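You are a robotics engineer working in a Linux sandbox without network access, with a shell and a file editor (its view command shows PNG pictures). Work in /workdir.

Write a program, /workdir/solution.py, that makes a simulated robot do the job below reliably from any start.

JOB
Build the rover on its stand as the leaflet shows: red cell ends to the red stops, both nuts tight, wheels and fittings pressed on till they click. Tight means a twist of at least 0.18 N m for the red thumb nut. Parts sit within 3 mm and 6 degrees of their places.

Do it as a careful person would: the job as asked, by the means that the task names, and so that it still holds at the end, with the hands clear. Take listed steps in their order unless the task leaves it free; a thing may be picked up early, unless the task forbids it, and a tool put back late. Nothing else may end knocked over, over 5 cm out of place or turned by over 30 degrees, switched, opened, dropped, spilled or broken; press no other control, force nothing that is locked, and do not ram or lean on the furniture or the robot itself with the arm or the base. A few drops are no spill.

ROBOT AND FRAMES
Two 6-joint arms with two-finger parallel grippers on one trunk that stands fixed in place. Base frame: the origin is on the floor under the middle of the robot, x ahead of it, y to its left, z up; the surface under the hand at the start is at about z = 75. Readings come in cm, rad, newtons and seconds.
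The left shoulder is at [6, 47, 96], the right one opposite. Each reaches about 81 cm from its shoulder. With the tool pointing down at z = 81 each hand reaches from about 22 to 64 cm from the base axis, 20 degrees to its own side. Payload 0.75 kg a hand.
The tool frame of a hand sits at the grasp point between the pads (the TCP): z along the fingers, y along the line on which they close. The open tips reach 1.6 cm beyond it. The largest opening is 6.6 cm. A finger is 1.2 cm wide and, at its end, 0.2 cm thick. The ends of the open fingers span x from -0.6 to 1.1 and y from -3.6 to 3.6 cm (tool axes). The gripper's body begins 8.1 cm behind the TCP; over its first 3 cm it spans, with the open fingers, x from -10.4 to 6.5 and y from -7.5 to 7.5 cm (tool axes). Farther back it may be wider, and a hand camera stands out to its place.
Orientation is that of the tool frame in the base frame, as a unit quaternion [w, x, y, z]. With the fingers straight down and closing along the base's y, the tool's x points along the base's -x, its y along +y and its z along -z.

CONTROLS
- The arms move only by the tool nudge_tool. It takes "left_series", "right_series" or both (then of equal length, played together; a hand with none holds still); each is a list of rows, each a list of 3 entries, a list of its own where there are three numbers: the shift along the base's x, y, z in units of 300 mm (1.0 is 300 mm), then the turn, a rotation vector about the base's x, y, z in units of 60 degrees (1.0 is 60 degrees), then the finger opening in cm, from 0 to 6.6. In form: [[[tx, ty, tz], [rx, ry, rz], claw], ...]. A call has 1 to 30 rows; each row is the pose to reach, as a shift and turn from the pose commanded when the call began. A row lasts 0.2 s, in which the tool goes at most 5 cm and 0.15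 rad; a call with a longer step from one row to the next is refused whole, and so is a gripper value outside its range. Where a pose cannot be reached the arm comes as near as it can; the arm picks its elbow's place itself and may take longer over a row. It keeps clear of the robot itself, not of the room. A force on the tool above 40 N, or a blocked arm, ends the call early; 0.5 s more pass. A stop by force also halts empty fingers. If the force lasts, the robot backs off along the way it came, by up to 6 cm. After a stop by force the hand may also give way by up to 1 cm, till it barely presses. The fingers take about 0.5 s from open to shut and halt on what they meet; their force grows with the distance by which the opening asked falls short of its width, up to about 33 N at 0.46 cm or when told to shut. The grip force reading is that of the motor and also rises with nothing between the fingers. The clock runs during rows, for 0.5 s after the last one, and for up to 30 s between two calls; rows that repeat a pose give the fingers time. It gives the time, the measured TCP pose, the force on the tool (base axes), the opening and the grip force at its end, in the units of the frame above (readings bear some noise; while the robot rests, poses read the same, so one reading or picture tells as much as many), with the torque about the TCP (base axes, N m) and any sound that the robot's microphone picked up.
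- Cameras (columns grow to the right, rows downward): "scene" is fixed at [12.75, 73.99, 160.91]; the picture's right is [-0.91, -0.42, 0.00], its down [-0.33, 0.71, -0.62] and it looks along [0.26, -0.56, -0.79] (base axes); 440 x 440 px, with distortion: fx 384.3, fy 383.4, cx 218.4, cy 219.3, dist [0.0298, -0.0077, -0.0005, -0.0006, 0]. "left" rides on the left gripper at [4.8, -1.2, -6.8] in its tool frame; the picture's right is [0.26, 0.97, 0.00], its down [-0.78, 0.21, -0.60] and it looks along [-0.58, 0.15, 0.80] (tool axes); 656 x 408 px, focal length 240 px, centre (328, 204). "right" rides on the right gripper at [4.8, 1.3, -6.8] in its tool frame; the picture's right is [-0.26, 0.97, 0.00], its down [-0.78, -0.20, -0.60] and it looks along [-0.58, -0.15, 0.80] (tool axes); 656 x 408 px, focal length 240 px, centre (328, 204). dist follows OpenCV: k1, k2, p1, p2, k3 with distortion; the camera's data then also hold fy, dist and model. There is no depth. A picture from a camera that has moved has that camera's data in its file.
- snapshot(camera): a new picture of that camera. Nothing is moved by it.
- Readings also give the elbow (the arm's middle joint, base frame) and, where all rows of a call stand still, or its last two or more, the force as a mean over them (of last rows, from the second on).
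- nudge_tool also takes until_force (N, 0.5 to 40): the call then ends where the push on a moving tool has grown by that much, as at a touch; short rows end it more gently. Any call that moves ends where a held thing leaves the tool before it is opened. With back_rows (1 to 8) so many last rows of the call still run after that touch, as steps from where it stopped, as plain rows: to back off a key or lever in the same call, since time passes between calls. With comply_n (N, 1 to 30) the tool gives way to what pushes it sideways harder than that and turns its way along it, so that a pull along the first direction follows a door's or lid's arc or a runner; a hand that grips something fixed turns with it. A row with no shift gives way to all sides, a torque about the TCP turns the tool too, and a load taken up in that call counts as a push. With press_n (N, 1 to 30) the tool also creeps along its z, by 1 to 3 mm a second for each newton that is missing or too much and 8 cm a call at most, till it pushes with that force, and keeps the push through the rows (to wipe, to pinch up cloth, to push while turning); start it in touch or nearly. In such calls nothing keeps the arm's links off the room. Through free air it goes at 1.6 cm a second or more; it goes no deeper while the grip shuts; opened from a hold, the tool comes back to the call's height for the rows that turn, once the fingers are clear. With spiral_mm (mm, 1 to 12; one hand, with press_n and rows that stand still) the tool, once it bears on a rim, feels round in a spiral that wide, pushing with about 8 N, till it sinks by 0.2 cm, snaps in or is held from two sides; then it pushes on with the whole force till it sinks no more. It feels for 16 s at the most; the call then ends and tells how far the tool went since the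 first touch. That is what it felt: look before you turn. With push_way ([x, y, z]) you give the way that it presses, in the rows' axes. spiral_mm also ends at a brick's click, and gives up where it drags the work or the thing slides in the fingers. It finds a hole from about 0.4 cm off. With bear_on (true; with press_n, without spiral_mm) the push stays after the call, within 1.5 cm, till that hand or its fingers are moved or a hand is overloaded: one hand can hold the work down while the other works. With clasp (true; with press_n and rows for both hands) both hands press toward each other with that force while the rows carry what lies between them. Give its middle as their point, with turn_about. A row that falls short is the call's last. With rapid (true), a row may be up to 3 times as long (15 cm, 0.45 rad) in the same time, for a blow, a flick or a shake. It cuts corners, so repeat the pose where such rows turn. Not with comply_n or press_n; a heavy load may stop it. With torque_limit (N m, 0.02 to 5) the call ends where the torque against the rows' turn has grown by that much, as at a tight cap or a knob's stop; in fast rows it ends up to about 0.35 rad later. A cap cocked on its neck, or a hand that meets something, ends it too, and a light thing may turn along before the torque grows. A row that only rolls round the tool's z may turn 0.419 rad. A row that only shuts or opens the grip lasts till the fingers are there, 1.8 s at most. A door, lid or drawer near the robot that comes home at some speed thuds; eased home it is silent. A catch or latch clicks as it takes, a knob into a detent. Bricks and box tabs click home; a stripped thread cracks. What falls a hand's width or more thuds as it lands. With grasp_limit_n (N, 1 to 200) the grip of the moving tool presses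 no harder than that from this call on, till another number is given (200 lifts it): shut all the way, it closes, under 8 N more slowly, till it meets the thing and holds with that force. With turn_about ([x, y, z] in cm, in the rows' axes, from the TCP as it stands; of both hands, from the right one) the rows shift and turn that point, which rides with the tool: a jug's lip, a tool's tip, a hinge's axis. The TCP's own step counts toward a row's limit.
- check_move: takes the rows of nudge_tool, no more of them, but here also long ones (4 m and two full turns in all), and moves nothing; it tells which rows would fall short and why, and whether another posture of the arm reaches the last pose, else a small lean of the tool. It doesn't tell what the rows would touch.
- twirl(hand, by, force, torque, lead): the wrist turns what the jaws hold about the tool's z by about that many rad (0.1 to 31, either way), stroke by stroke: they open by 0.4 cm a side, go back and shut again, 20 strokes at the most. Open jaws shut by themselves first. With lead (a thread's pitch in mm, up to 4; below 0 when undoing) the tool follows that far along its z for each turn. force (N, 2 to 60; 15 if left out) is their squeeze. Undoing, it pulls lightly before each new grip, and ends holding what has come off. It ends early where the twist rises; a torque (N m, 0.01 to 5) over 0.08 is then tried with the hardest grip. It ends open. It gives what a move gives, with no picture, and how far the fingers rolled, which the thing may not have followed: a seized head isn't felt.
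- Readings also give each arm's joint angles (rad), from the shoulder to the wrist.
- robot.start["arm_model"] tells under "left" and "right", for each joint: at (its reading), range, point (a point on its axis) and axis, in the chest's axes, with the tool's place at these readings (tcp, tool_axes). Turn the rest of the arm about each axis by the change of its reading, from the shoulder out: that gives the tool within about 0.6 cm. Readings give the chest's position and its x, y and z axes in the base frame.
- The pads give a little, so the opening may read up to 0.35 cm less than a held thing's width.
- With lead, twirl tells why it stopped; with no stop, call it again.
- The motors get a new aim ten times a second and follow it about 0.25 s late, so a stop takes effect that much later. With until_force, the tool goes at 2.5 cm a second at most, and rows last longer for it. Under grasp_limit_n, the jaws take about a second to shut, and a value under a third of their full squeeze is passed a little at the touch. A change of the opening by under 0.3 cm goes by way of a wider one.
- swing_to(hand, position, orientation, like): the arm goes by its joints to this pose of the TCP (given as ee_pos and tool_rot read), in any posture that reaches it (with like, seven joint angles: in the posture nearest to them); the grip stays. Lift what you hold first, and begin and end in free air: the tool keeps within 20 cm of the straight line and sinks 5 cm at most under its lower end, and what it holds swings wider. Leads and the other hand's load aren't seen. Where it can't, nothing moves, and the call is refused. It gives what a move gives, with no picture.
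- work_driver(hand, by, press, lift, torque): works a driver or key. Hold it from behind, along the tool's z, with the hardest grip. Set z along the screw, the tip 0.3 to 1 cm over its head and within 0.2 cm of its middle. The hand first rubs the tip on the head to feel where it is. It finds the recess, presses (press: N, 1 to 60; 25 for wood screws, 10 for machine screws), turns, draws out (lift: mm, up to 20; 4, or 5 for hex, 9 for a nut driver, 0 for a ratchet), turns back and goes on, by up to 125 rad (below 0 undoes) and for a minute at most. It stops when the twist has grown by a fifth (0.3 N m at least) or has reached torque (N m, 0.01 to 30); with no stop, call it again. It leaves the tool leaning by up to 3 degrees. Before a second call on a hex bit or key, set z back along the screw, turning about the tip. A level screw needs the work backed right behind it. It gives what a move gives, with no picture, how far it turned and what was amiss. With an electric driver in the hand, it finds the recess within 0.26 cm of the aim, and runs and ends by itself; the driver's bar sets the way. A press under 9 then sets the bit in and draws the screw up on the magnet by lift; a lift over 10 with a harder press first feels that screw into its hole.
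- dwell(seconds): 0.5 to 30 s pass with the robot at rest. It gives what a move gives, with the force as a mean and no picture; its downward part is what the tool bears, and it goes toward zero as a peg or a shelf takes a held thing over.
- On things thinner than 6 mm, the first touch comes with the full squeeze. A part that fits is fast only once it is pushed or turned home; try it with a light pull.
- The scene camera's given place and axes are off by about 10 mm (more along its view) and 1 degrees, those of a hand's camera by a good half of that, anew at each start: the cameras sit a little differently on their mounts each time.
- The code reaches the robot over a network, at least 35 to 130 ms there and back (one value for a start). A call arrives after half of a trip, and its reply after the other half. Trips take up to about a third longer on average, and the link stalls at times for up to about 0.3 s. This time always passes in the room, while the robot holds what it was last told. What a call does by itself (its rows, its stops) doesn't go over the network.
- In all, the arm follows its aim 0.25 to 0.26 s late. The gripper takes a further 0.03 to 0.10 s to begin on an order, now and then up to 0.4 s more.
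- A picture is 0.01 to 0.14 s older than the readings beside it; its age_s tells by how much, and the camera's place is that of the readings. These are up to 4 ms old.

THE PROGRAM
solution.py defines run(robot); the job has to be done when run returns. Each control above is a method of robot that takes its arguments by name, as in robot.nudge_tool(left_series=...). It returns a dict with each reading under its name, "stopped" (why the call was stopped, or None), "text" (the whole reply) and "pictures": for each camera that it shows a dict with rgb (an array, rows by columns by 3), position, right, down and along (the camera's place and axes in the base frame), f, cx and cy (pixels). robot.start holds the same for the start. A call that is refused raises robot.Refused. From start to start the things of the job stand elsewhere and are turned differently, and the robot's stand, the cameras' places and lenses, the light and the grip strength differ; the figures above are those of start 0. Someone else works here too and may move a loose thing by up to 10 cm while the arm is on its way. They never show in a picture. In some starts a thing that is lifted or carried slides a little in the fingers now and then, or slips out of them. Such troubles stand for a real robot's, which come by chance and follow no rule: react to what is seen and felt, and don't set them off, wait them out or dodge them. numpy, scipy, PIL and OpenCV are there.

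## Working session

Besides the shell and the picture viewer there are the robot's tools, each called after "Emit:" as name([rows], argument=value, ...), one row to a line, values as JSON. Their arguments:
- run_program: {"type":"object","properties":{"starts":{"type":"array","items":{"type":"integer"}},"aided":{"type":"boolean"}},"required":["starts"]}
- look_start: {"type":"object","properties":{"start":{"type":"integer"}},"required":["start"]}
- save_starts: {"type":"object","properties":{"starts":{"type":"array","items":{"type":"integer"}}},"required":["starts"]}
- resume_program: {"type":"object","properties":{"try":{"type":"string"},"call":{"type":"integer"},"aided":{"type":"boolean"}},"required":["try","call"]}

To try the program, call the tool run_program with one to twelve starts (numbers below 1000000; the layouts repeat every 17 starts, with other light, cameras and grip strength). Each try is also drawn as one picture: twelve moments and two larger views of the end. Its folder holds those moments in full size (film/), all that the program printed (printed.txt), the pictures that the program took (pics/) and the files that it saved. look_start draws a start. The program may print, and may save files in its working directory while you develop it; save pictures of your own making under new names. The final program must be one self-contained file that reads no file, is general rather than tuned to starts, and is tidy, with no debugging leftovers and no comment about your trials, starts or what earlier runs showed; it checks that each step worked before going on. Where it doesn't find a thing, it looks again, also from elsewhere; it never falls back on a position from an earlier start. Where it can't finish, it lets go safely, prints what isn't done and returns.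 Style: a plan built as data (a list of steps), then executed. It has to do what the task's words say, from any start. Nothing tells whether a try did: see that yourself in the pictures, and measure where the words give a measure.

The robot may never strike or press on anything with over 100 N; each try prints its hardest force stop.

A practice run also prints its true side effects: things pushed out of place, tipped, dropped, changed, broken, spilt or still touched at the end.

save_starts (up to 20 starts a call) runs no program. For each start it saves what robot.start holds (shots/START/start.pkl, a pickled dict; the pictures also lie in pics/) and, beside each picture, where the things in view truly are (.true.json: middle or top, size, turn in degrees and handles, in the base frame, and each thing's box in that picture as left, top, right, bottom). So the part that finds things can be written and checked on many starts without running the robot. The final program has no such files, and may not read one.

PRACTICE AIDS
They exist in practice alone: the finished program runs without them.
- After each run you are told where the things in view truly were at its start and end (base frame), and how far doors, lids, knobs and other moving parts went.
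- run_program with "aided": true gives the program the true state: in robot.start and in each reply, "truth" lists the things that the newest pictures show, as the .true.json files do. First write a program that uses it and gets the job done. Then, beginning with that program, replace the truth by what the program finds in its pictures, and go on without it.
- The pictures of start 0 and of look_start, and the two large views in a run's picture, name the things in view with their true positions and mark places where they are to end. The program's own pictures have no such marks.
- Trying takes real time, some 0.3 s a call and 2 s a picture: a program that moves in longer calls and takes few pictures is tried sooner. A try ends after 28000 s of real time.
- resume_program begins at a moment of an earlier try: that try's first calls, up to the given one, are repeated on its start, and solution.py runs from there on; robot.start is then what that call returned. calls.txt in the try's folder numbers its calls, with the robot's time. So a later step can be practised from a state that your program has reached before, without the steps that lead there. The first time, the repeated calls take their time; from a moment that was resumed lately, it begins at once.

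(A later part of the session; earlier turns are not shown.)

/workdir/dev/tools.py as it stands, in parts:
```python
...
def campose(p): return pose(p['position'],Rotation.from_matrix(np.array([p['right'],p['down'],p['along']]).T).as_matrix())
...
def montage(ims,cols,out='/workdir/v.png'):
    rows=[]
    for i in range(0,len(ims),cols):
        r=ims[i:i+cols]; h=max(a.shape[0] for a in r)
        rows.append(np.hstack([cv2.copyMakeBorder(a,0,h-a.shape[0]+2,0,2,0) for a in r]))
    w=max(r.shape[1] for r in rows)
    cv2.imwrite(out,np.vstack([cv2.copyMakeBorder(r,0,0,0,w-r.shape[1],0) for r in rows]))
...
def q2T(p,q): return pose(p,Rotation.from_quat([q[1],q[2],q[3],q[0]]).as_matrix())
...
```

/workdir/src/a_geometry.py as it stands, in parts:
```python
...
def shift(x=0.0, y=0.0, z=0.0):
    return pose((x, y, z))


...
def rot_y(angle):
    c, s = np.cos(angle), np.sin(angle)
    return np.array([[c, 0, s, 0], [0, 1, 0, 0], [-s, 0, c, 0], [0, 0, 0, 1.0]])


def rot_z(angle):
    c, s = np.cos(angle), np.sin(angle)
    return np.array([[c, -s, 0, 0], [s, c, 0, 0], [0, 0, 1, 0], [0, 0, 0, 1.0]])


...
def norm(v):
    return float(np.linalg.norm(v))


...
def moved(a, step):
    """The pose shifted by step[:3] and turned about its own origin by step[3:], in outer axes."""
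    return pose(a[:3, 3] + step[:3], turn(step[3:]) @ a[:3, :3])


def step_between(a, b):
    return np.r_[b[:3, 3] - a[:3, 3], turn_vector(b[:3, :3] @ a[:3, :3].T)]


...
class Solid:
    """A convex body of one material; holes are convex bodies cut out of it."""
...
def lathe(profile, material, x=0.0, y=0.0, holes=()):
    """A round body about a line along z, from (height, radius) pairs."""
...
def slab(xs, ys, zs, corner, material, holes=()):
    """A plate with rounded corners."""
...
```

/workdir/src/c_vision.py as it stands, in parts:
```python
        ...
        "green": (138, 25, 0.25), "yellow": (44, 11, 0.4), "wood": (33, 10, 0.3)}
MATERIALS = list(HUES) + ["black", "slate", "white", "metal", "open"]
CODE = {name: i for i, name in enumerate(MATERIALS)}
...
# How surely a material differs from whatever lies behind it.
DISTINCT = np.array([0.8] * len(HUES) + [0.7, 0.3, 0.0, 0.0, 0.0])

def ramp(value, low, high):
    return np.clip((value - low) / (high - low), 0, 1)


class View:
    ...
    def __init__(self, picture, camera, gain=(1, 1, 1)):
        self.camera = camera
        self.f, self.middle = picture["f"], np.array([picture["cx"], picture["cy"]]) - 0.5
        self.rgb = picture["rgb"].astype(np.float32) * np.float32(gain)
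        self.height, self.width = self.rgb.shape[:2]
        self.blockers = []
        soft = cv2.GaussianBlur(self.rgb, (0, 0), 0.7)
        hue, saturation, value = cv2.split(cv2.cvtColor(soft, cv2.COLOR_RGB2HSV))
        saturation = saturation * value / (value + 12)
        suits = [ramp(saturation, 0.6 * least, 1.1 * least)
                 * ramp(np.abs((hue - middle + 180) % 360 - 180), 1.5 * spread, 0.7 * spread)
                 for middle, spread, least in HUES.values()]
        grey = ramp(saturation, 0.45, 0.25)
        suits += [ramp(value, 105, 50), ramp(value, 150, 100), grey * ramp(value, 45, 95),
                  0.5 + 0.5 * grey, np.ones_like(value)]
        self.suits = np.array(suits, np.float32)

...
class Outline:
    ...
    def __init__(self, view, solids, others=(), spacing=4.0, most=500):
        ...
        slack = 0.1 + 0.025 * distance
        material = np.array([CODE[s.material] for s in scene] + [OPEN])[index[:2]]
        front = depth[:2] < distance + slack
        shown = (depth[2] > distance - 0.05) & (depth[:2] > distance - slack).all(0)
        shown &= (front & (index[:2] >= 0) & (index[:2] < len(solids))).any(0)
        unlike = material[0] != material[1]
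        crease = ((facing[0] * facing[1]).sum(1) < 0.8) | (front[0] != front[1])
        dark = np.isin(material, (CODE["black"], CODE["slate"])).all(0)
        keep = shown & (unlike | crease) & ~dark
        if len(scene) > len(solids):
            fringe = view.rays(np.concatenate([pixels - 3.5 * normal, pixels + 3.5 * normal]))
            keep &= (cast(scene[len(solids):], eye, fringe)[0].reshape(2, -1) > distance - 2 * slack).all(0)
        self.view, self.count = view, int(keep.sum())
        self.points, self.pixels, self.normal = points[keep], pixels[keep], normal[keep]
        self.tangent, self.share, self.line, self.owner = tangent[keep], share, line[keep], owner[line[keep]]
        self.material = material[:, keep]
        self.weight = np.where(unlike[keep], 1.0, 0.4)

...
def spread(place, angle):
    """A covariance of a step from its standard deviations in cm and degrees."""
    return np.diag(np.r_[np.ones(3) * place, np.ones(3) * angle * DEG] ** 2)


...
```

Emit:
run_program(starts=[17,18,20,21,22,23,24,25,27,28,31,33])

```text
start 17: the program ran to its end; ended at 16 s after 19 calls; force stops 0; side effects: none; picture: runs/010_start17/film.png
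truly, at the start (base frame, cm): build stand middle [53.2, 13.3, 76.8], turned -72.0 degrees; orange chassis middle [47.2, 56.1, 77.4], turned -87.0 degrees; blue deck middle [49.5, 39.5, 77.7], turned 96.0 degrees; gear motor middle [48.1, -0.7, 76.6], turned -173.0 degrees; gear motor middle [48.1, -9.9, 76.6], turned -173.0 degrees; gear motor middle [42.7, -0.7, 76.6], turned -173.0 degrees; gear motor middle [42.7, -9.9, 76.6], turned -173.0 degrees; teal cell middle [48.1, -18.9, 76.3], turned -161.0 degrees; teal cell middle [42.7, -18.9, 76.3], turned -161.0 degrees; rover wheel middle [55.1, 0.8, 78.4], turned -104.0 degrees; rover wheel middle [55.1, -5.9, 78.4], turned -104.0 degrees; rover wheel middle [55.1, -12.6, 78.4], turned -104.0 degrees; rover wheel middle [55.1, -19.3, 78.4], turned -104.0 degrees; red thumb nut middle [28.7, 31.0, 75.8], turned 156.0 degrees; red thumb nut middle [30.5, 19.4, 75.8], turned 34.0 degrees; white bumper middle [32.8, 55.4, 76.7], turned -87.0 degrees
truly, at the end (base frame, cm): build stand middle [53.2, 13.3, 76.8], turned -72.0 degrees; orange chassis middle [47.2, 56.1, 77.4], turned -87.0 degrees; blue deck middle [49.5, 39.5, 77.7], turned 96.0 degrees; gear motor middle [48.1, -0.7, 76.6], turned -173.0 degrees; gear motor middle [48.1, -9.9, 76.6], turned -173.0 degrees; gear motor middle [42.7, -0.7, 76.6], turned -173.0 degrees; gear motor middle [42.7, -9.9, 76.6], turned -173.0 degrees; teal cell middle [48.1, -18.9, 76.3], turned -161.0 degrees; teal cell middle [42.7, -18.9, 76.3], turned -161.0 degrees; rover wheel middle [55.1, 0.8, 78.4], turned -104.0 degrees; rover wheel middle [55.1, -5.9, 78.4], turned -104.0 degrees; rover wheel middle [55.1, -12.6, 78.4], turned -104.0 degrees; rover wheel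 middle [55.1, -19.3, 78.4], turned -104.0 degrees; white bumper middle [32.8, 55.4, 76.7], turned -87.0 degrees; green rover board middle [39.2, 13.7, 76.1], turned -178.0 degrees; round laser scanner middle [38.3, 23.1, 76.9], turned 13.0 degrees

start 18: the program ran to its end; ended at 18 s after 19 calls; force stops 0; side effects: none; picture: runs/010_start18/film.png
truly, at the start (base frame, cm): build stand middle [54.9, 25.7, 76.8], turned 94.0 degrees; orange chassis middle [52.8, 69.8, 77.4], turned -91.0 degrees; blue deck middle [53.4, 56.0, 77.7], turned -91.0 degrees; gear motor middle [53.1, 9.3, 76.6], turned -173.0 degrees; gear motor middle [53.1, 0.1, 76.6], turned -173.0 degrees; gear motor middle [47.7, 9.3, 76.6], turned -173.0 degrees; gear motor middle [47.7, 0.1, 76.6], turned -173.0 degrees; teal cell middle [53.1, -8.9, 76.3], turned -161.0 degrees; teal cell middle [47.7, -8.9, 76.3], turned -161.0 degrees; rover wheel middle [60.1, 10.8, 78.4], turned -104.0 degrees; rover wheel middle [60.1, 4.1, 78.4], turned -104.0 degrees; rover wheel middle [60.1, -2.6, 78.4], turned -104.0 degrees; rover wheel middle [60.1, -9.3, 78.4], turned -104.0 degrees; red thumb nut middle [52.8, 43.2, 75.8], turned 157.0 degrees; red thumb nut middle [48.2, 37.3, 75.8], turned 66.0 degrees; white bumper middle [48.2, 79.5, 76.4], turned -18.0 degrees
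truly, at the end (base frame, cm): build stand middle [54.9, 25.7, 76.8], turned 94.0 degrees; orange chassis middle [52.8, 69.8, 77.4], turned -91.0 degrees; blue deck middle [53.4, 56.0, 77.7], turned -91.0 degrees; gear motor middle [53.1, 9.3, 76.6], turned -173.0 degrees; gear motor middle [53.1, 0.1, 76.6], turned -173.0 degrees; gear motor middle [47.7, 9.3, 76.6], turned -173.0 degrees; gear motor middle [47.7, 0.1, 76.6], turned -173.0 degrees; teal cell middle [53.1, -8.9, 76.3], turned -161.0 degrees; teal cell middle [47.7, -8.9, 76.3], turned -161.0 degrees; rover wheel middle [60.1, 10.8, 78.4], turned -104.0 degrees; rover wheel middle [60.1, 4.1, 78.4], turned -104.0 degrees; rover wheel middle [60.1, -2.6, 78.4], turned -104.0 degrees; rover wheel middle [60.1, -9.3, 78.4], turned -104.0 degrees; red thumb nut middle [52.8, 43.2, 75.8], turned 157.0 degrees; red thumb nut middle [48.2, 37.3, 75.8], turned 66.0 degrees; white bumper middle [48.2, 79.5, 76.4], turned -18.0 degrees

start 20: the program ran to its end; ended at 16 s after 19 calls; force stops 0; side effects: none; picture: runs/010_start20/film.png
truly, at the start (base frame, cm): build stand middle [47.5, 15.0, 76.8], turned -90.0 degrees; orange chassis middle [47.4, 51.3, 77.4], turned -90.0 degrees; blue deck middle [50.7, 31.1, 77.7], turned -113.0 degrees; gear motor middle [48.1, -5.7, 76.6], turned -173.0 degrees; gear motor middle [48.1, -14.9, 76.6], turned -173.0 degrees; gear motor middle [42.7, -5.7, 76.6], turned -173.0 degrees; gear motor middle [42.7, -14.9, 76.6], turned -173.0 degrees; teal cell middle [48.1, -23.9, 76.3], turned -161.0 degrees; teal cell middle [42.7, -23.9, 76.3], turned -161.0 degrees; rover wheel middle [55.1, -4.2, 78.4], turned -104.0 degrees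; rover wheel middle [55.1, -10.9, 78.4], turned -104.0 degrees; rover wheel middle [55.1, -17.6, 78.4], turned -104.0 degrees; rover wheel middle [55.1, -24.3, 78.4], turned -104.0 degrees; red thumb nut middle [29.2, 26.9, 75.8], turned -142.0 degrees; red thumb nut middle [30.6, 3.6, 75.8], turned 70.0 degrees; white bumper middle [33.1, 51.3, 76.7], turned -90.0 degrees
truly, at the end (base frame, cm): build stand middle [47.5, 15.0, 76.8], turned -90.0 degrees; orange chassis middle [47.4, 51.3, 77.4], turned -90.0 degrees; blue deck middle [50.7, 31.1, 77.7], turned -113.0 degrees; gear motor middle [48.1, -5.7, 76.6], turned -173.0 degrees; gear motor middle [48.1, -14.9, 76.6], turned -173.0 degrees; gear motor middle [42.7, -5.7, 76.6], turned -173.0 degrees; gear motor middle [42.7, -14.9, 76.6], turned -173.0 degrees; teal cell middle [48.1, -23.9, 76.3], turned -161.0 degrees; teal cell middle [42.7, -23.9, 76.3], turned -161.0 degrees; rover wheel middle [55.1, -4.2, 78.4], turned -104.0 degrees; rover wheel middle [55.1, -10.9, 78.4], turned -104.0 degrees; rover wheel middle [55.1, -17.6, 78.4], turned -104.0 degrees; rover wheel middle [55.1, -24.3, 78.4], turned -104.0 degrees; red thumb nut middle [30.6, 3.6, 75.8], turned 70.0 degrees; white bumper middle [33.1, 51.3, 76.7], turned -90.0 degrees; green rover board middle [32.8, 19.7, 76.1], turned -125.0 degrees

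start 21: the program ran to its end; ended at 16 s after 19 calls; force stops 0; side effects: none; picture: runs/010_start21/film.png
truly, at the start (base frame, cm): build stand middle [45.3, 25.3, 76.8], turned -138.0 degrees; orange chassis middle [52.4, 56.3, 77.4], turned -90.0 degrees; blue deck middle [53.3, 42.5, 77.7], turned -90.0 degrees; gear motor middle [53.1, -0.7, 76.6], turned -174.0 degrees; gear motor middle [53.1, -9.9, 76.6], turned -174.0 degrees; gear motor middle [47.7, -0.7, 76.6], turned -174.0 degrees; gear motor middle [47.7, -9.9, 76.6], turned -174.0 degrees; teal cell middle [53.1, -18.9, 76.3], turned -162.0 degrees; teal cell middle [47.7, -18.9, 76.3], turned -162.0 degrees; rover wheel middle [60.1, 0.8, 78.4], turned -104.0 degrees; rover wheel middle [60.1, -5.9, 78.4], turned -104.0 degrees; rover wheel middle [60.1, -12.6, 78.4], turned -104.0 degrees; rover wheel middle [60.1, -19.3, 78.4], turned -104.0 degrees; red thumb nut middle [30.9, 54.0, 75.8], turned -34.0 degrees; red thumb nut middle [61.2, 30.1, 75.8], turned -60.0 degrees; white bumper middle [36.8, 57.1, 76.7], turned -90.0 degrees
truly, at the end (base frame, cm): build stand middle [45.3, 25.3, 76.8], turned -138.0 degrees; orange chassis middle [52.4, 56.3, 77.4], turned -90.0 degrees; blue deck middle [53.3, 42.5, 77.7], turned -90.0 degrees; gear motor middle [53.1, -0.7, 76.6], turned -174.0 degrees; gear motor middle [53.1, -9.9, 76.6], turned -174.0 degrees; gear motor middle [47.7, -0.7, 76.6], turned -174.0 degrees; gear motor middle [47.7, -9.9, 76.6], turned -174.0 degrees; teal cell middle [53.1, -18.9, 76.3], turned -162.0 degrees; teal cell middle [47.7, -18.9, 76.3], turned -162.0 degrees; rover wheel middle [60.1, 0.8, 78.4], turned -104.0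 degrees; rover wheel middle [60.1, -5.9, 78.4], turned -104.0 degrees; rover wheel middle [60.1, -12.6, 78.4], turned -104.0 degrees; rover wheel middle [60.1, -19.3, 78.4], turned -104.0 degrees; red thumb nut middle [30.9, 54.0, 75.8], turned -34.0 degrees; red thumb nut middle [61.2, 30.1, 75.8], turned -60.0 degrees; white bumper middle [36.8, 57.1, 76.7], turned -90.0 degrees

start 22: the program ran to its end; ended at 18 s after 19 calls; force stops 0; side effects: none; picture: runs/010_start22/film.png
truly, at the start (base frame, cm): build stand middle [51.6, 14.9, 76.8], turned -77.0 degrees; orange chassis middle [52.4, 56.3, 77.4], turned -90.0 degrees; blue deck middle [50.6, 37.4, 77.7], turned 9.0 degrees; gear motor middle [54.5, 0.1, 76.6], turned -174.0 degrees; gear motor middle [54.4, -9.1, 76.6], turned -174.0 degrees; gear motor middle [49.1, 0.2, 76.6], turned -174.0 degrees; gear motor middle [49.0, -9.0, 76.6], turned -174.0 degrees; teal cell middle [54.2, -18.1, 76.3], turned -161.0 degrees; teal cell middle [48.8, -18.0, 76.3], turned -161.0 degrees; rover wheel middle [61.5, 1.4, 78.4], turned -104.0 degrees; rover wheel middle [61.4, -5.3, 78.4], turned -104.0 degrees; rover wheel middle [61.3, -12.0, 78.4], turned -104.0 degrees; rover wheel middle [61.2, -18.7, 78.4], turned -104.0 degrees; red thumb nut middle [38.6, 23.2, 75.8], turned -90.0 degrees; red thumb nut middle [39.4, 9.2, 75.8], turned -174.0 degrees; white bumper middle [31.7, 58.7, 76.4], turned 98.0 degrees
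truly, at the end (base frame, cm): build stand middle [51.6, 14.9, 76.8], turned -77.0 degrees; orange chassis middle [52.4, 56.3, 77.4], turned -90.0 degrees; blue deck middle [50.6, 37.4, 77.7], turned 9.0 degrees; gear motor middle [54.5, 0.1, 76.6], turned -174.0 degrees; gear motor middle [54.4, -9.1, 76.6], turned -174.0 degrees; gear motor middle [49.1, 0.2, 76.6], turned -174.0 degrees; gear motor middle [49.0, -9.0, 76.6], turned -174.0 degrees; teal cell middle [54.2, -18.1, 76.3], turned -161.0 degrees; teal cell middle [48.8, -18.0, 76.3], turned -161.0 degrees; rover wheel middle [61.5, 1.4, 78.4], turned -104.0 degrees; rover wheel middle [61.4, -5.3, 78.4], turned -104.0 degrees; rover wheel middle [61.3, -12.0, 78.4], turned -104.0 degrees; rover wheel middle [61.2, -18.7, 78.4], turned -104.0 degrees; red thumb nut middle [38.6, 23.2, 75.8], turned -90.0 degrees; red thumb nut middle [39.4, 9.2, 75.8], turned -174.0 degrees; white bumper middle [31.7, 58.7, 76.4], turned 98.0 degrees

start 23: the program ran to its end; ended at 19 s after 19 calls; force stops 0; side effects: none; picture: runs/010_start23/film.png
truly, at the start (base frame, cm): build stand middle [54.7, 16.4, 76.8], turned -10.0 degrees; orange chassis middle [47.4, 51.3, 77.4], turned -90.0 degrees; blue deck middle [48.3, 37.5, 77.7], turned -90.0 degrees; gear motor middle [48.1, -5.7, 76.6], turned -174.0 degrees; gear motor middle [48.1, -14.9, 76.6], turned -174.0 degrees; gear motor middle [42.7, -5.7, 76.6], turned -174.0 degrees; gear motor middle [42.7, -14.9, 76.6], turned -174.0 degrees; teal cell middle [48.1, -23.9, 76.3], turned -162.0 degrees; teal cell middle [42.7, -23.9, 76.3], turned -162.0 degrees; rover wheel middle [55.1, -4.2, 78.4], turned -104.0 degrees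; rover wheel middle [55.1, -10.9, 78.4], turned -104.0 degrees; rover wheel middle [55.1, -17.6, 78.4], turned -104.0 degrees; rover wheel middle [55.1, -24.3, 78.4], turned -104.0 degrees; red thumb nut middle [27.5, 45.4, 75.8], turned 16.0 degrees; red thumb nut middle [32.2, 16.2, 75.8], turned -160.0 degrees; white bumper middle [45.3, 62.0, 76.4], turned 8.0 degrees
truly, at the end (base frame, cm): build stand middle [54.7, 16.4, 76.8], turned -10.0 degrees; orange chassis middle [47.4, 51.3, 77.4], turned -90.0 degrees; blue deck middle [48.3, 37.5, 77.7], turned -90.0 degrees; gear motor middle [48.1, -5.7, 76.6], turned -174.0 degrees; gear motor middle [48.1, -14.9, 76.6], turned -174.0 degrees; gear motor middle [42.7, -5.7, 76.6], turned -174.0 degrees; gear motor middle [42.7, -14.9, 76.6], turned -174.0 degrees; teal cell middle [48.1, -23.9, 76.3], turned -162.0 degrees; teal cell middle [42.7, -23.9, 76.3], turned -162.0 degrees; rover wheel middle [55.1, -4.2, 78.4], turned -104.0 degrees; rover wheel middle [55.1, -10.9, 78.4], turned -104.0 degrees; rover wheel middle [55.1, -17.6, 78.4], turned -104.0 degrees; rover wheel middle [55.1, -24.3, 78.4], turned -104.0 degrees; red thumb nut middle [27.5, 45.4, 75.8], turned 16.0 degrees; red thumb nut middle [32.2, 16.2, 75.8], turned -160.0 degrees; white bumper middle [45.3, 62.0, 76.4], turned 8.0 degrees

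start 24: the program ran to its end; ended at 18 s after 19 calls; force stops 0; side effects: none; picture: runs/010_start24/film.png
truly, at the start (base frame, cm): build stand middle [33.5, 30.8, 76.8], turned 178.0 degrees; orange chassis middle [47.4, 66.3, 77.4], turned -90.0 degrees; blue deck middle [47.7, 46.5, 77.7], turned 97.0 degrees; gear motor middle [48.1, 9.3, 76.6], turned -174.0 degrees; gear motor middle [48.1, 0.1, 76.6], turned -174.0 degrees; gear motor middle [42.7, 9.3, 76.6], turned -174.0 degrees; gear motor middle [42.7, 0.1, 76.6], turned -174.0 degrees; teal cell middle [48.1, -8.9, 76.3], turned -161.0 degrees; teal cell middle [42.7, -8.9, 76.3], turned -161.0 degrees; rover wheel middle [55.1, 10.8, 78.4], turned -104.0 degrees; rover wheel middle [55.1, 4.1, 78.4], turned -104.0 degrees; rover wheel middle [55.1, -2.6, 78.4], turned -104.0 degrees; rover wheel middle [55.1, -9.3, 78.4], turned -104.0 degrees; red thumb nut middle [28.1, 75.8, 75.8], turned -164.0 degrees; red thumb nut middle [27.2, 57.0, 75.8], turned 170.0 degrees; white bumper middle [35.5, 58.2, 76.7], turned -166.0 degrees
truly, at the end (base frame, cm): build stand middle [33.5, 30.8, 76.8], turned 178.0 degrees; orange chassis middle [47.4, 66.3, 77.4], turned -90.0 degrees; blue deck middle [47.7, 46.5, 77.7], turned 97.0 degrees; gear motor middle [48.1, 9.3, 76.6], turned -174.0 degrees; gear motor middle [48.1, 0.1, 76.6], turned -174.0 degrees; gear motor middle [42.7, 9.3, 76.6], turned -174.0 degrees; gear motor middle [42.7, 0.1, 76.6], turned -174.0 degrees; teal cell middle [48.1, -8.9, 76.3], turned -161.0 degrees; teal cell middle [42.7, -8.9, 76.3], turned -161.0 degrees; rover wheel middle [55.1, 10.8, 78.4], turned -104.0 degrees; rover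 wheel middle [55.1, 4.1, 78.4], turned -104.0 degrees; rover wheel middle [55.1, -2.6, 78.4], turned -104.0 degrees; rover wheel middle [55.1, -9.3, 78.4], turned -104.0 degrees; red thumb nut middle [28.1, 75.8, 75.8], turned -164.0 degrees; red thumb nut middle [27.2, 57.0, 75.8], turned 170.0 degrees; white bumper middle [35.5, 58.2, 76.7], turned -166.0 degrees

start 25: the program ran to its end; ended at 18 s after 19 calls; force stops 0; side effects: none; picture: runs/010_start25/film.png
truly, at the start (base frame, cm): build stand middle [34.0, 31.2, 76.8], turned 9.0 degrees; orange chassis middle [45.8, 66.7, 77.4], turned -78.0 degrees; blue deck middle [53.5, 43.3, 77.4], turned 2.0 degrees; gear motor middle [48.1, 9.3, 76.6], turned -173.0 degrees; gear motor middle [48.1, 0.1, 76.6], turned -173.0 degrees; gear motor middle [42.7, 9.3, 76.6], turned -173.0 degrees; gear motor middle [42.7, 0.1, 76.6], turned -173.0 degrees; teal cell middle [48.1, -8.9, 76.3], turned -159.0 degrees; teal cell middle [42.7, -8.9, 76.3], turned -159.0 degrees; rover wheel middle [55.1, 10.8, 78.4], turned -102.0 degrees; rover wheel middle [55.1, 4.1, 78.4], turned -102.0 degrees; rover wheel middle [55.1, -2.6, 78.4], turned -102.0 degrees; rover wheel middle [55.1, -9.3, 78.4], turned -102.0 degrees; red thumb nut middle [30.2, 74.4, 75.8], turned -87.0 degrees; red thumb nut middle [28.1, 50.0, 75.8], turned 39.0 degrees; white bumper middle [31.8, 63.7, 76.7], turned -78.0 degrees
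truly, at the end (base frame, cm): build stand middle [34.0, 31.2, 76.8], turned 9.0 degrees; orange chassis middle [45.8, 66.7, 77.4], turned -78.0 degrees; blue deck middle [53.5, 43.3, 77.4], turned 2.0 degrees; gear motor middle [48.1, 9.3, 76.6], turned -173.0 degrees; gear motor middle [48.1, 0.1, 76.6], turned -173.0 degrees; gear motor middle [42.7, 9.3, 76.6], turned -173.0 degrees; gear motor middle [42.7, 0.1, 76.6], turned -173.0 degrees; teal cell middle [48.1, -8.9, 76.3], turned -159.0 degrees; teal cell middle [42.7, -8.9, 76.3], turned -159.0 degrees; rover wheel middle [55.1, 10.8, 78.4], turned -102.0 degrees; rover wheel middle [55.1, 4.1, 78.4], turned -102.0 degrees; rover wheel middle [55.1, -2.6, 78.4], turned -102.0 degrees; rover wheel middle [55.1, -9.3, 78.4], turned -102.0 degrees; red thumb nut middle [30.2, 74.4, 75.8], turned -87.0 degrees; red thumb nut middle [28.1, 50.0, 75.8], turned 39.0 degrees; white bumper middle [31.8, 63.7, 76.7], turned -78.0 degrees

start 27: the program ran to its end; ended at 17 s after 19 calls; force stops 0; side effects: none; picture: runs/010_start27/film.png
truly, at the start (base frame, cm): build stand middle [40.2, 33.0, 76.8], turned 121.0 degrees; orange chassis middle [47.4, 66.6, 77.4], turned -90.0 degrees; blue deck middle [47.3, 52.4, 77.7], turned 85.0 degrees; gear motor middle [49.9, 10.1, 76.6], turned -178.0 degrees; gear motor middle [49.2, 1.0, 76.6], turned -178.0 degrees; gear motor middle [44.6, 10.6, 76.6], turned -178.0 degrees; gear motor middle [43.8, 1.4, 76.6], turned -178.0 degrees; teal cell middle [48.4, -8.0, 76.3], turned -166.0 degrees; teal cell middle [43.1, -7.5, 76.3], turned -166.0 degrees; rover wheel middle [57.0, 11.0, 78.4], turned -108.0 degrees; rover wheel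 middle [56.5, 4.4, 78.4], turned -108.0 degrees; rover wheel middle [55.9, -2.3, 78.4], turned -108.0 degrees; rover wheel middle [55.4, -9.0, 78.4], turned -108.0 degrees; red thumb nut middle [28.0, 36.6, 75.8], turned -160.0 degrees; red thumb nut middle [60.5, 37.9, 75.8], turned -76.0 degrees; white bumper middle [26.2, 63.4, 76.4], turned 96.0 degrees
truly, at the end (base frame, cm): build stand middle [40.2, 33.0, 76.8], turned 121.0 degrees; orange chassis middle [47.4, 66.6, 77.4], turned -90.0 degrees; blue deck middle [47.3, 52.4, 77.7], turned 85.0 degrees; gear motor middle [49.9, 10.1, 76.6], turned -178.0 degrees; gear motor middle [49.2, 1.0, 76.6], turned -178.0 degrees; gear motor middle [44.6, 10.6, 76.6], turned -178.0 degrees; gear motor middle [43.8, 1.4, 76.6], turned -178.0 degrees; teal cell middle [48.4, -8.0, 76.3], turned -166.0 degrees; teal cell middle [43.1, -7.5, 76.3], turned -166.0 degrees; rover wheel middle [57.0, 11.0, 78.4], turned -108.0 degrees; rover wheel middle [56.5, 4.4, 78.4], turned -108.0 degrees; rover wheel middle [55.9, -2.3, 78.4], turned -108.0 degrees; rover wheel middle [55.4, -9.0, 78.4], turned -108.0 degrees; red thumb nut middle [60.5, 37.9, 75.8], turned -76.0 degrees; white bumper middle [26.2, 63.4, 76.4], turned 96.0 degrees; green rover board middle [57.9, 22.8, 76.1], turned -143.0 degrees

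start 28: the program ran to its end; ended at 18 s after 19 calls; force stops 0; side effects: none; picture: runs/010_start28/film.png
truly, at the start (base frame, cm): build stand middle [46.5, 39.4, 76.8], turned -177.0 degrees; orange chassis middle [47.4, 71.3, 77.4], turned -90.0 degrees; blue deck middle [47.6, 55.4, 77.7], turned -87.0 degrees; gear motor middle [48.1, 14.3, 76.6], turned -174.0 degrees; gear motor middle [48.1, 5.1, 76.6], turned -174.0 degrees; gear motor middle [42.7, 14.3, 76.6], turned -174.0 degrees; gear motor middle [42.7, 5.1, 76.6], turned -174.0 degrees; teal cell middle [48.1, -3.9, 76.3], turned -160.0 degrees; teal cell middle [42.7, -3.9, 76.3], turned -160.0 degrees; rover wheel middle [55.1, 15.8, 78.4], turned -102.0 degrees; rover wheel middle [55.1, 9.1, 78.4], turned -102.0 degrees; rover wheel middle [55.1, 2.4, 78.4], turned -102.0 degrees; rover wheel middle [55.1, -4.3, 78.4], turned -102.0 degrees; red thumb nut middle [37.5, 42.3, 75.8], turned -81.0 degrees; red thumb nut middle [31.8, 34.7, 75.8], turned 170.0 degrees; white bumper middle [26.3, 63.2, 76.4], turned 92.0 degrees
truly, at the end (base frame, cm): build stand middle [46.5, 39.4, 76.8], turned -177.0 degrees; orange chassis middle [47.4, 71.3, 77.4], turned -90.0 degrees; blue deck middle [47.6, 55.4, 77.7], turned -87.0 degrees; gear motor middle [48.1, 14.3, 76.6], turned -174.0 degrees; gear motor middle [48.1, 5.1, 76.6], turned -174.0 degrees; gear motor middle [42.7, 14.3, 76.6], turned -174.0 degrees; gear motor middle [42.7, 5.1, 76.6], turned -174.0 degrees; teal cell middle [48.1, -3.9, 76.3], turned -160.0 degrees; teal cell middle [42.7, -3.9, 76.3], turned -160.0 degrees; rover wheel middle [55.1, 15.8, 78.4], turned -102.0 degrees; rover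 wheel middle [55.1, 9.1, 78.4], turned -102.0 degrees; rover wheel middle [55.1, 2.4, 78.4], turned -102.0 degrees; rover wheel middle [55.1, -4.3, 78.4], turned -102.0 degrees; red thumb nut middle [37.5, 42.3, 75.8], turned -81.0 degrees; red thumb nut middle [31.8, 34.7, 75.8], turned 170.0 degrees; white bumper middle [26.3, 63.2, 76.4], turned 92.0 degrees

start 31: the program ran to its end; ended at 17 s after 19 calls; force stops 0; side effects: none; picture: runs/010_start31/film.png
truly, at the start (base frame, cm): build stand middle [53.1, 28.4, 76.8], turned -22.0 degrees; orange chassis middle [45.2, 70.4, 77.4], turned -87.0 degrees; blue deck middle [46.8, 56.7, 77.7], turned -87.0 degrees; gear motor middle [48.1, 9.3, 76.6], turned -159.0 degrees; gear motor middle [48.1, 0.1, 76.6], turned -159.0 degrees; gear motor middle [42.7, 9.3, 76.6], turned -159.0 degrees; gear motor middle [42.7, 0.1, 76.6], turned -159.0 degrees; teal cell middle [48.1, -8.9, 76.3], turned -145.0 degrees; teal cell middle [42.7, -8.9, 76.3], turned -145.0 degrees; rover wheel middle [55.1, 10.8, 78.4], turned -100.0 degrees; rover wheel middle [55.1, 4.1, 78.4], turned -100.0 degrees; rover wheel middle [55.1, -2.6, 78.4], turned -100.0 degrees; rover wheel middle [55.1, -9.3, 78.4], turned -100.0 degrees; red thumb nut middle [55.3, 41.8, 75.8], turned -33.0 degrees; red thumb nut middle [34.5, 39.5, 75.8], turned 124.0 degrees; white bumper middle [30.9, 69.7, 76.7], turned -87.0 degrees
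truly, at the end (base frame, cm): build stand middle [53.1, 28.4, 76.8], turned -22.0 degrees; orange chassis middle [45.2, 70.4, 77.4], turned -87.0 degrees; blue deck middle [46.8, 56.7, 77.7], turned -87.0 degrees; gear motor middle [48.1, 9.3, 76.6], turned -159.0 degrees; gear motor middle [48.1, 0.1, 76.6], turned -159.0 degrees; gear motor middle [42.7, 9.3, 76.6], turned -159.0 degrees; gear motor middle [42.7, 0.1, 76.6], turned -159.0 degrees; teal cell middle [48.1, -8.9, 76.3], turned -145.0 degrees; teal cell middle [42.7, -8.9, 76.3], turned -145.0 degrees; rover wheel middle [55.1, 10.8, 78.4], turned -100.0 degrees; rover wheel middle [55.1, 4.1, 78.4], turned -100.0 degrees; rover wheel middle [55.1, -2.6, 78.4], turned -100.0 degrees; rover wheel middle [55.1, -9.3, 78.4], turned -100.0 degrees; red thumb nut middle [55.3, 41.8, 75.8], turned -33.0 degrees; red thumb nut middle [34.5, 39.5, 75.8], turned 124.0 degrees; white bumper middle [30.9, 69.7, 76.7], turned -87.0 degrees

start 33: the program ran to its end; ended at 18 s after 19 calls; force stops 0; side effects: none; picture: runs/010_start33/film.png
truly, at the start (base frame, cm): build stand middle [47.5, 25.0, 76.8], turned -90.0 degrees; orange chassis middle [47.8, 61.4, 77.4], turned -89.0 degrees; blue deck middle [52.2, 41.4, 77.7], turned -102.0 degrees; gear motor middle [48.1, 4.3, 76.6], turned -172.0 degrees; gear motor middle [48.1, -4.9, 76.6], turned -172.0 degrees; gear motor middle [42.7, 4.3, 76.6], turned -172.0 degrees; gear motor middle [42.7, -4.9, 76.6], turned -172.0 degrees; teal cell middle [48.1, -13.9, 76.3], turned -159.0 degrees; teal cell middle [42.7, -13.9, 76.3], turned -159.0 degrees; rover wheel middle [55.1, 5.8, 78.4], turned -103.0 degrees;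 rover wheel middle [55.1, -0.9, 78.4], turned -103.0 degrees; rover wheel middle [55.1, -7.6, 78.4], turned -103.0 degrees; rover wheel middle [55.1, -14.3, 78.4], turned -103.0 degrees; red thumb nut middle [29.8, 69.4, 76.0], turned -169.0 degrees; red thumb nut middle [34.3, 21.6, 75.8], turned -130.0 degrees; white bumper middle [33.4, 61.2, 76.7], turned -89.0 degrees
truly, at the end (base frame, cm): build stand middle [47.5, 25.0, 76.8], turned -90.0 degrees; orange chassis middle [47.8, 61.4, 77.4], turned -89.0 degrees; blue deck middle [52.2, 41.4, 77.7], turned -102.0 degrees; gear motor middle [48.1, 4.3, 76.6], turned -172.0 degrees; gear motor middle [48.1, -4.9, 76.6], turned -172.0 degrees; gear motor middle [42.7, 4.3, 76.6], turned -172.0 degrees; gear motor middle [42.7, -4.9, 76.6], turned -172.0 degrees; teal cell middle [48.1, -13.9, 76.3], turned -159.0 degrees; teal cell middle [42.7, -13.9, 76.3], turned -159.0 degrees; rover wheel middle [55.1, 5.8, 78.4], turned -103.0 degrees; rover wheel middle [55.1, -0.9, 78.4], turned -103.0 degrees; rover wheel middle [55.1, -7.6, 78.4], turned -103.0 degrees; rover wheel middle [55.1, -14.3, 78.4], turned -103.0 degrees; red thumb nut middle [29.8, 69.4, 76.0], turned -169.0 degrees; red thumb nut middle [34.3, 21.6, 75.8], turned -130.0 degrees; white bumper middle [33.4, 61.2, 76.7], turned -89.0 degrees
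```

```bash
cd /workdir
cat > src/b_parts.py <<'E'


# ---------------------------------------------------------------- the things on the table

SIGNS = (1, -1)
LYING = rot_y(PI / 2)


def guide(xs, ys, zs, material, lead_x=0.0, lead_y=0.0):
    """A wall whose first x and y faces are bevelled at the top."""
    top = (xs[0] + np.sign(xs[1] - xs[0]) * lead_x, xs[1]), (ys[0] + np.sign(ys[1] - ys[0]) * lead_y, ys[1])
    return Solid([*itertools.product(xs, ys, (zs[0], zs[1] - 0.18)), *itertools.product(*top, zs[1:])], material)


def stand_shape():
    pins = [lathe([(0, 0.375), (0.6, 0.375), (0.9, 0.22)], "metal", 0, 2.2 * s) for s in SIGNS]
    return [slab((-7.5, 7.5), (-5, 5), (-2.7, -1.76), 0.15, "slate"),
            slab((-5.53, 5.53), (-4.21, 4.21), (-1.76, 0), 0.1, "wood"), *pins]


def chassis_shape():
    holes = [rod((0, 0.4), 0.43, "open", 0, 2.2 * s) for s in SIGNS]
    solids = [slab((-9.49, 11.4), (-5.8, 5.8), (0, 0.4), 1.0, "orange", holes)]
    for a in SIGNS:
        solids += [box((9.22 * a, 9.5 * a), (-4, 4), (0.4, 2.92), "orange"),
                   rod((0.4, 2.95), 0.7, "orange", 0, 4.7 * a), rod((2.95, 3.92), 0.29, "metal", 0, 4.7 * a),
                   lathe([(0.4, 0.3), (1.3, 0.3), (1.56, 0.15)], "orange", 10.5, 2.8 * a),
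                   box((6.2 * a - 1.33, 6.2 * a + 1.33), (-0.19, 0.19), (0.4, 1.6), "orange")]
        for b in SIGNS:
            solids.append(guide((2 * a - 1.23, 2 * a + 1.23), (3.35 * b, 3.68 * b), (0.4, 2.1),
                                "red" if a == b else "black", lead_y=0.12))
            for c in SIGNS:
                xs = (6.2 * a + 1.33 * c, 6.2 * a + 1.65 * c)
                solids += [guide(xs, (0.19 * b, b), (0.4, 2.1), "orange", 0.12),
                           guide(xs, (4.6 * b, 5.56 * b), (0.4, 2.1), "orange", 0.12),
                           guide((6.2 * a + 0.41 * c, xs[1]), (5.56 * b, 5.8 * b), (0.4, 2.12), "orange", 0.12, 0.12),
                           guide((2 * a + 0.98 * c, 2 * a + 1.23 * c), (2.41 * b, 3.35 * b), (0.4, 1.46), "black", 0.1)]
    return solids


def motor_shape():
    return [rod((0, 0.42), 1.18, "black"), rod((0.42, 3.1), 1.22, "metal"), rod((3.1, 5.2), 1.25, "steel"),
            rod((5.2, 5.42), 0.38, "yellow"), rod((5.42, 6.8), 0.28, "metal")]


def cell_shape():
    return [rod((0, 5.45), 0.9, "teal"), rod((5.45, 6.39), 0.9, "red"), rod((6.39, 6.5), 0.42, "metal")]


def bumper_shape():
    holes = [rod((0, 1.36), 0.32, "open", 0, 2.8 * s) for s in SIGNS]
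    lamps = [rod((0.81, 1.02), 0.42, "yellow").at(shift(0, 0.8 * s, 2.15) @ LYING) for s in SIGNS]
    return [slab((-0.8, 0.9), (-4.8, 4.8), (0, 1.36), 0.4, "white", holes),
            box((-0.63, 0.81), (-1.58, 1.58), (1.36, 2.7), "white"),
            box((0.9, 1.35), (-4.74, 4.74), (0.13, 1.33), "black"), *lamps]


def deck_shape():
    holes = [rod((0, 0.3), 0.34, "open", 0, 4.7 * s) for s in SIGNS]
    headers = [box((-7.62, -3.22), (1.73 * s, 2.31 * s), (0.3, 1.08), "black") for s in SIGNS]
    return [slab((-9.5, 9.5), (-5.6, 5.6), (0, 0.3), 1.0, "blue", holes), *headers,
            rod((0.3, 2.84), 1.28, "blue", 2.4, 0, [rod((1.64, 2.84), 0.85, "open", 2.4, 0)]),
            box((7.39, 8.81), (-1.07, 1.07), (0.3, 1.2), "slate"),
            rod((0.3, 1.45), 0.69, "yellow", -8.27, 4.5, [rod((0.3, 1.45), 0.43, "open", -8.27, 4.5)])]


def nut_shape():
    return [rod((0.62, 1.6), 1.25, "red", holes=[rod((0.62, 1.6), 0.32, "open")]), rod((0, 0.62), 0.8, "red")]


def sensor_shape():
    eyes = [rod((-0.54, 0.66), 0.8, "metal").at(shift(0, 1.3 * s, 1.9) @ LYING) for s in SIGNS]
    return [box((-0.7, -0.54), (-2.25, 2.25), (0.9, 2.9), "blue"), box((-0.5, 0.5), (-0.9, 0.9), (0.6, 0.9), "black"),
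            box((-0.04, 0.04), (-0.7, 0.7), (0, 0.6), "yellow"), *eyes]


def board_shape():
    solids = [box((-3, 3), (-2.4, 2.4), (1.11, 1.27), "green"), box((-3, -1.6), (-0.62, 0.62), (1.27, 2.2), "metal"),
              box((-0.1, 1.28), (-0.69, 0.69), (1.27, 1.38), "black"), rod((1.27, 1.89), 0.3, "slate", 2.19, 0.82),
              box((2.03, 2.28), (-1.13, -0.43), (1.27, 1.56), "metal")]
    for s in SIGNS:
        solids += [box((-2.03, 2.03), (1.76 * s, 2.22 * s), (1.27, 1.84), "black"),
                   box((-2.03, 2.03), (1.87 * s, 2.13 * s), (0.7, 1.11), "black"),
                   box((-1.95, 1.95), (1.97 * s, 2.03 * s), (0, 0.7), "faint")]
    return solids


def antenna_shape():
    return [rod((0, 0.9), 0.3, "faint"), rod((0.9, 3.2), 0.5, "black"),
            lathe([(3.2, 0.38), (8.8, 0.3), (9, 0.15)], "black")]


def lidar_shape():
    return [rod((0, 1.0), 0.8, "white"), rod((1.0, 2.1), 2.2, "white"), rod((2.1, 2.9), 2.0, "slate"),
            lathe([(2.9, 2.2), (3.5, 2.2), (3.8, 1.9)], "white")]


def wheel_shape():
    return [rod((0, 1.2), 0.77, "yellow"), rod((1.2, 3.41), 2.22, "yellow"),
            lathe([(1.22, 2.65), (1.48, 2.94), (3.1, 2.94), (3.39, 2.65)], "black")]
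E
python - <<'E'
s=open('/workdir/src/c_vision.py').read()
s=s.replace('''["black", "slate", "white", "metal", "open"]''','''["black", "slate", "white", "metal", "steel", "faint", "open"]''')
s=s.replace("[0.7, 0.3, 0.0, 0.0, 0.0])","[0.7, 0.3] + [0.0] * 5)")
s=s.replace("0.5 + 0.5 * grey, np.ones_like(value)]","0.5 + 0.5 * grey, 0.5 + 0.5 * grey, np.ones_like(value), np.ones_like(value)]")
s=s.replace("""        keep = shown & (unlike | crease) & ~dark
""","""        keep = shown & (unlike | crease) & ~dark & (material != CODE["faint"]).all(0)
""")
open('/workdir/src/c_vision.py','w').write(s)
E
cat > src/d_robot.py <<'E'


# ---------------------------------------------------------------- the robot's build

LOWEST = np.array([-3.054, -1.815, 0.035, -3.054, -1.833, -3.054])
HIGHEST = np.array([3.054, 1.222, 3.107, 3.054, 2.199, 3.054])
UPPER_ARM, FOREARM, WRIST = np.array([5.955, 0, 30.0]), 30.0, 19.97
CRANK = np.arctan2(UPPER_ARM[0], UPPER_ARM[2])
WIDEST, TIP = 6.6, np.array([0.28, 0, 1.6])
DOWN = np.diag([-1.0, 1, -1, 1])


class Linkage:
    """The joints of one arm."""

    def __init__(self, side):
        self.sign = -1 if side == "left" else 1
        self.shoulder = np.array([6, -47.0 * self.sign, 96])

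    def frames(self, q):
        """The frames of the six joints and of the tool."""
        s = self.sign
        out = [pose(self.shoulder) @ rot_z(s * q[0])]
        for link in (rot_y(q[1]), pose(UPPER_ARM) @ rot_y(q[2]), shift(z=FOREARM) @ rot_z(s * q[3]),
                     rot_y(q[4]), rot_z(s * q[5]), shift(z=WRIST)):
            out.append(out[-1] @ link)
        return np.array(out)

    def tool(self, q):
        return self.frames(q)[6]

    def jacobian(self, q):
        frames = self.frames(q)
        axes = frames[np.arange(6), :3, [2, 1, 1, 2, 1, 2]] * np.array([self.sign, 1, 1, self.sign, 1, self.sign])[:, None]
        return np.r_[np.cross(axes, frames[6, :3, 3] - frames[:6, :3, 3]).T, axes.T]

    def joints(self, tools):
        """Joint angles for one or many tool poses; the elbow is straight for those out of reach."""
        wrist = tools[..., :3, 3] - WRIST * tools[..., :3, 2] - self.shoulder
        swing, out, up = np.arctan2(wrist[..., 1], wrist[..., 0]), np.hypot(wrist[..., 0], wrist[..., 1]), wrist[..., 2]
        upper = norm(UPPER_ARM)
        elbow = np.arccos(np.clip((out ** 2 + up ** 2 - upper ** 2 - FOREARM ** 2) / (2 * upper * FOREARM), -1, 1))
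        lift = np.arctan2(out, up) - np.arctan2(FOREARM * np.sin(elbow), upper + FOREARM * np.cos(elbow))
        c, s, cp, sp = np.cos(swing), np.sin(swing), np.cos(lift + elbow), np.sin(lift + elbow)
        forearm = np.stack([np.stack(row, -1) for row in ((c * cp, s * cp, -sp), (-s, c, 0 * c), (c * sp, s * sp, cp))], -2)
        hand = forearm @ tools[..., :3, :3]
        return np.stack([self.sign * swing, lift - CRANK, elbow + CRANK,
                         self.sign * np.arctan2(hand[..., 1, 2], hand[..., 0, 2]),
                         np.arccos(np.clip(hand[..., 2, 2], -1, 1)),
                         self.sign * np.arctan2(hand[..., 2, 1], -hand[..., 2, 0])], -1)


def strain(q):
    """How awkward postures are; infinite near a joint's stop, a straight elbow or a straight wrist."""
    room = np.minimum(q - LOWEST, HIGHEST - q).min(-1)
    elbow, wrist = q[..., 2] - CRANK, q[..., 4]
    cost = 2 * ramp(elbow, 0.9, 0.3) ** 2 + ramp(wrist, 0.7, 0.2) ** 2 + ramp(room, 0.4, 0.1) ** 2
    return np.where((room > 0.1) & (elbow > 0.3) & (wrist > 0.2), cost, np.inf)


def finger(side, gap, zs):
    """The piece of a finger between two heights along the tool."""
    corners = []
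    for z in zs:
        back = TIP[2] - z
        corners += [(x, side * (gap / 2 + y), z) for x in (-0.22 - 0.359 * back, 0.79 + 0.193 * back)
                    for y in (0.098 * back, 0.1 + 0.456 * back)]
    return Solid(corners, "black")


def fingers(gap, zs=(TIP[2], -4.6)):
    return [finger(s, gap, zs) for s in SIGNS]


def knuckles(gap):
    return [box((-3.2, 2.5), (s * (gap / 2 + 0.4), s * (gap / 2 + 3.1)), (-8.1, -4.4), "black") for s in SIGNS]


# Crossbar, counterpart of the camera, camera and wrist.
HAND_BODY = [box((-3.2, 3.0), (-7.5, 7.5), (-12, -8.1), "black"), box((-10.4, -3), (-2.4, 2.4), (-13.3, -8.1), "black"),
             box((3, 6.5), (-2.7, 2.7), (-10, -5.4), "black"), box((-4, 4), (-4, 4), (-23, -12), "black")]
E
cat > src/e_world.py <<'E'


# ---------------------------------------------------------------- what is known, and how well

def lever(offset):
    """Turns a step about one point into the same step about the point that lies offset from it."""
    x, y, z = offset
    out = np.eye(6)
    out[:3, 3:] = [[0, z, -y], [-z, 0, x], [y, -x, 0]]
    return out


def both(axes):
    return np.kron(np.eye(2), axes[:3, :3])


class Filter:
    """A Kalman filter over the errors of all frames: the arms, their cameras and the things."""

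    def __init__(self):
        self.covariance, self.frames = np.zeros((0, 0)), []

    def enrol(self, frame, covariance):
        old = len(self.covariance)
        self.covariance = np.pad(self.covariance, (0, len(covariance)))
        self.covariance[old:, old:] = covariance
        self.frames.append(frame)
        return slice(old, len(self.covariance))

    def rewrite(self, slot, slopes, noise):
        """Makes the errors in a slot a linear function of the present errors, plus noise."""
        rows = slopes @ self.covariance
        own = rows @ slopes.T + noise
        self.covariance[slot], self.covariance[:, slot] = rows, rows.T
        self.covariance[slot, slot] = own

    def correct(self, slopes, information, pull):
        shared = self.covariance @ slopes.T
        gain = shared @ np.linalg.inv(np.eye(len(slopes)) + information @ slopes @ shared)
        self.covariance -= gain @ information @ shared.T
        self.covariance = (self.covariance + self.covariance.T) / 2
        change = gain @ pull
        for frame in self.frames:
            frame.adjust(change[frame.slot])


class Frame:
    """An estimated pose that rides on a parent frame, or stands in the room if it has none."""

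    def __init__(self, estimator, parent, local, covariance):
        self.filter, self.parent, self.local = estimator, parent, local
        self.slot = estimator.enrol(self, covariance)

    @property
    def pose(self):
        return self.local if self.parent is None else self.parent.pose @ self.local

    def adjust(self, change):
        self.local = moved(self.local, change)

    def slopes(self, about):
        """The frame's step about a point, for unit errors in the filter."""
        if self.parent is None:
            out, axes = np.zeros((6, len(self.filter.covariance))), np.eye(4)
        else:
            out, axes = self.parent.slopes(about), self.parent.pose
        out[:, self.slot] += lever(about - self.pose[:3, 3]) @ both(axes)
        return out

    def doubt(self, other, about=None):
        """Slopes and covariance of this frame's step as seen from another."""
        about = self.pose[:3, 3] if about is None else about
        slopes = self.slopes(about) - (0 if other is None else other.slopes(about))
        return slopes, slopes @ self.filter.covariance @ slopes.T

    def attach(self, parent, noise):
        """Lets the frame ride on another from now on; the noise is in base axes."""
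        outer = np.eye(4) if parent is None else parent.pose
        axes = both(outer).T
        self.filter.rewrite(self.slot, axes @ self.doubt(parent)[0], axes @ noise @ axes.T)
        self.parent, self.local = parent, inv(outer) @ self.pose

    def reset(self, parent, local, covariance):
        self.parent, self.local = parent, local
        self.filter.rewrite(self.slot, np.zeros((6, len(self.filter.covariance))), covariance)

    def measure(self, other, found, covariance, floor):
        """Takes in a fit, made from this frame's pose with that covariance, whose own error is at least floor."""
        pull = (found.information + np.linalg.inv(covariance)) @ step_between(self.pose, found.pose)
        damping = np.linalg.inv(np.eye(6) + found.information @ floor)
        self.filter.correct(self.doubt(other)[0], damping @ found.information, damping @ pull)


class ToolFrame(Frame):
    """The true pose of a tool: its reading, corrected for the joints' offsets and a small local error."""

    OFFSETS, WOBBLE = np.eye(6) * (1.7 * DEG) ** 2, spread(0.08, 0.25)

    def __init__(self, estimator, linkage):
        self.filter, self.linkage, self.parent = estimator, linkage, None
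        self.offsets, self.wobble, self.joints, self.read, self.local = np.zeros(6), np.zeros(6), None, None, None
        self.slot = estimator.enrol(self, np.kron(np.diag([1, 0]), self.OFFSETS) + np.kron(np.diag([0, 1]), self.WOBBLE))

    def take(self, joints, place):
        if self.joints is not None:
            travel = np.abs(joints - self.joints).max()
            kept = np.exp(-travel / 0.5 - 0.02 * (travel > 0.0025))
            slopes = np.zeros((6, len(self.filter.covariance)))
            slot = slice(self.slot.start + 6, self.slot.stop)
            slopes[:, slot] = kept * np.eye(6)
            self.filter.rewrite(slot, slopes, (1 - kept ** 2) * self.WOBBLE)
            self.wobble = kept * self.wobble
        self.joints, self.read = joints, pose(place, self.linkage.tool(joints)[:3, :3])
        self.adjust(np.zeros(12))

    def adjust(self, change):
        self.offsets, self.wobble = self.offsets + change[:6], self.wobble + change[6:]
        if self.joints is not None:
            bent = self.linkage.tool(self.joints + self.offsets) @ inv(self.linkage.tool(self.joints))
            self.local = moved(bent @ self.read, self.wobble)

    def slopes(self, about):
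        out = np.zeros((6, len(self.filter.covariance)))
        out[:, self.slot] = lever(about - self.local[:3, 3]) @ np.c_[self.linkage.jacobian(self.joints + self.offsets), np.eye(6)]
        return out
E
cat > /tmp/a.py <<'E'
exec(open('/workdir/dev/tools.py').read())
L=pickle.load(open('runs/010_start17/log.pkl','rb'))
for side,r,p in L[::2]:
    k=Linkage(side); q=np.delete(r[side+'_joint angles'],2); T=q2T(r[side+'_ee_pos'],r[side+'_tool_rot'])
    J=np.array([step_between(k.tool(q),k.tool(q+1e-6*e))/1e-6 for e in np.eye(6)]).T
    print(side,step_between(k.tool(q),T)/[.1,.1,.1,DEG,DEG,DEG],np.abs(k.joints(k.tool(q))-q).max().round(6),np.abs(J-k.jacobian(q)).max().round(4), step_between(Ms[side] if 0 else np.eye(4),inv(k.tool(q))@campose(p)).round(3))
ims=[(p['rgb'][::-1,::-1,::-1][110:]) for s,r,p in L]; montage([cv2.resize(np.ascontiguousarray(i),None,fx=.85,fy=.85,interpolation=cv2.INTER_AREA) for i in ims],3)
E
python /tmp/a.py
```

```text
right [-0.14 -0.07  0.04 -0.04 -0.07 -0.12] 0.0 0.0 [ 4.72  1.24 -6.71 -0.45 -0.58  1.76]
right [ 0.61 -0.12  0.29  0.02 -0.16 -0.04] 0.0 0.0 [ 4.72  1.18 -6.73 -0.45 -0.58  1.76]
left [-0.24  0.01 -0.43  0.01  0.16  0.02] 0.0 0.0 [ 4.73 -1.27 -6.62 -0.54 -0.42  1.26]
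left [ 0.43  0.01 -0.05 -0.03 -0.05 -0.03] 0.0 0.0 [ 4.64 -1.25 -6.64 -0.54 -0.42  1.26]
left [ 0.02 -0.49  0.33 -0.08 -0.14  0.06] 0.0 0.0 [ 4.66 -1.32 -6.68 -0.55 -0.42  1.26]
```

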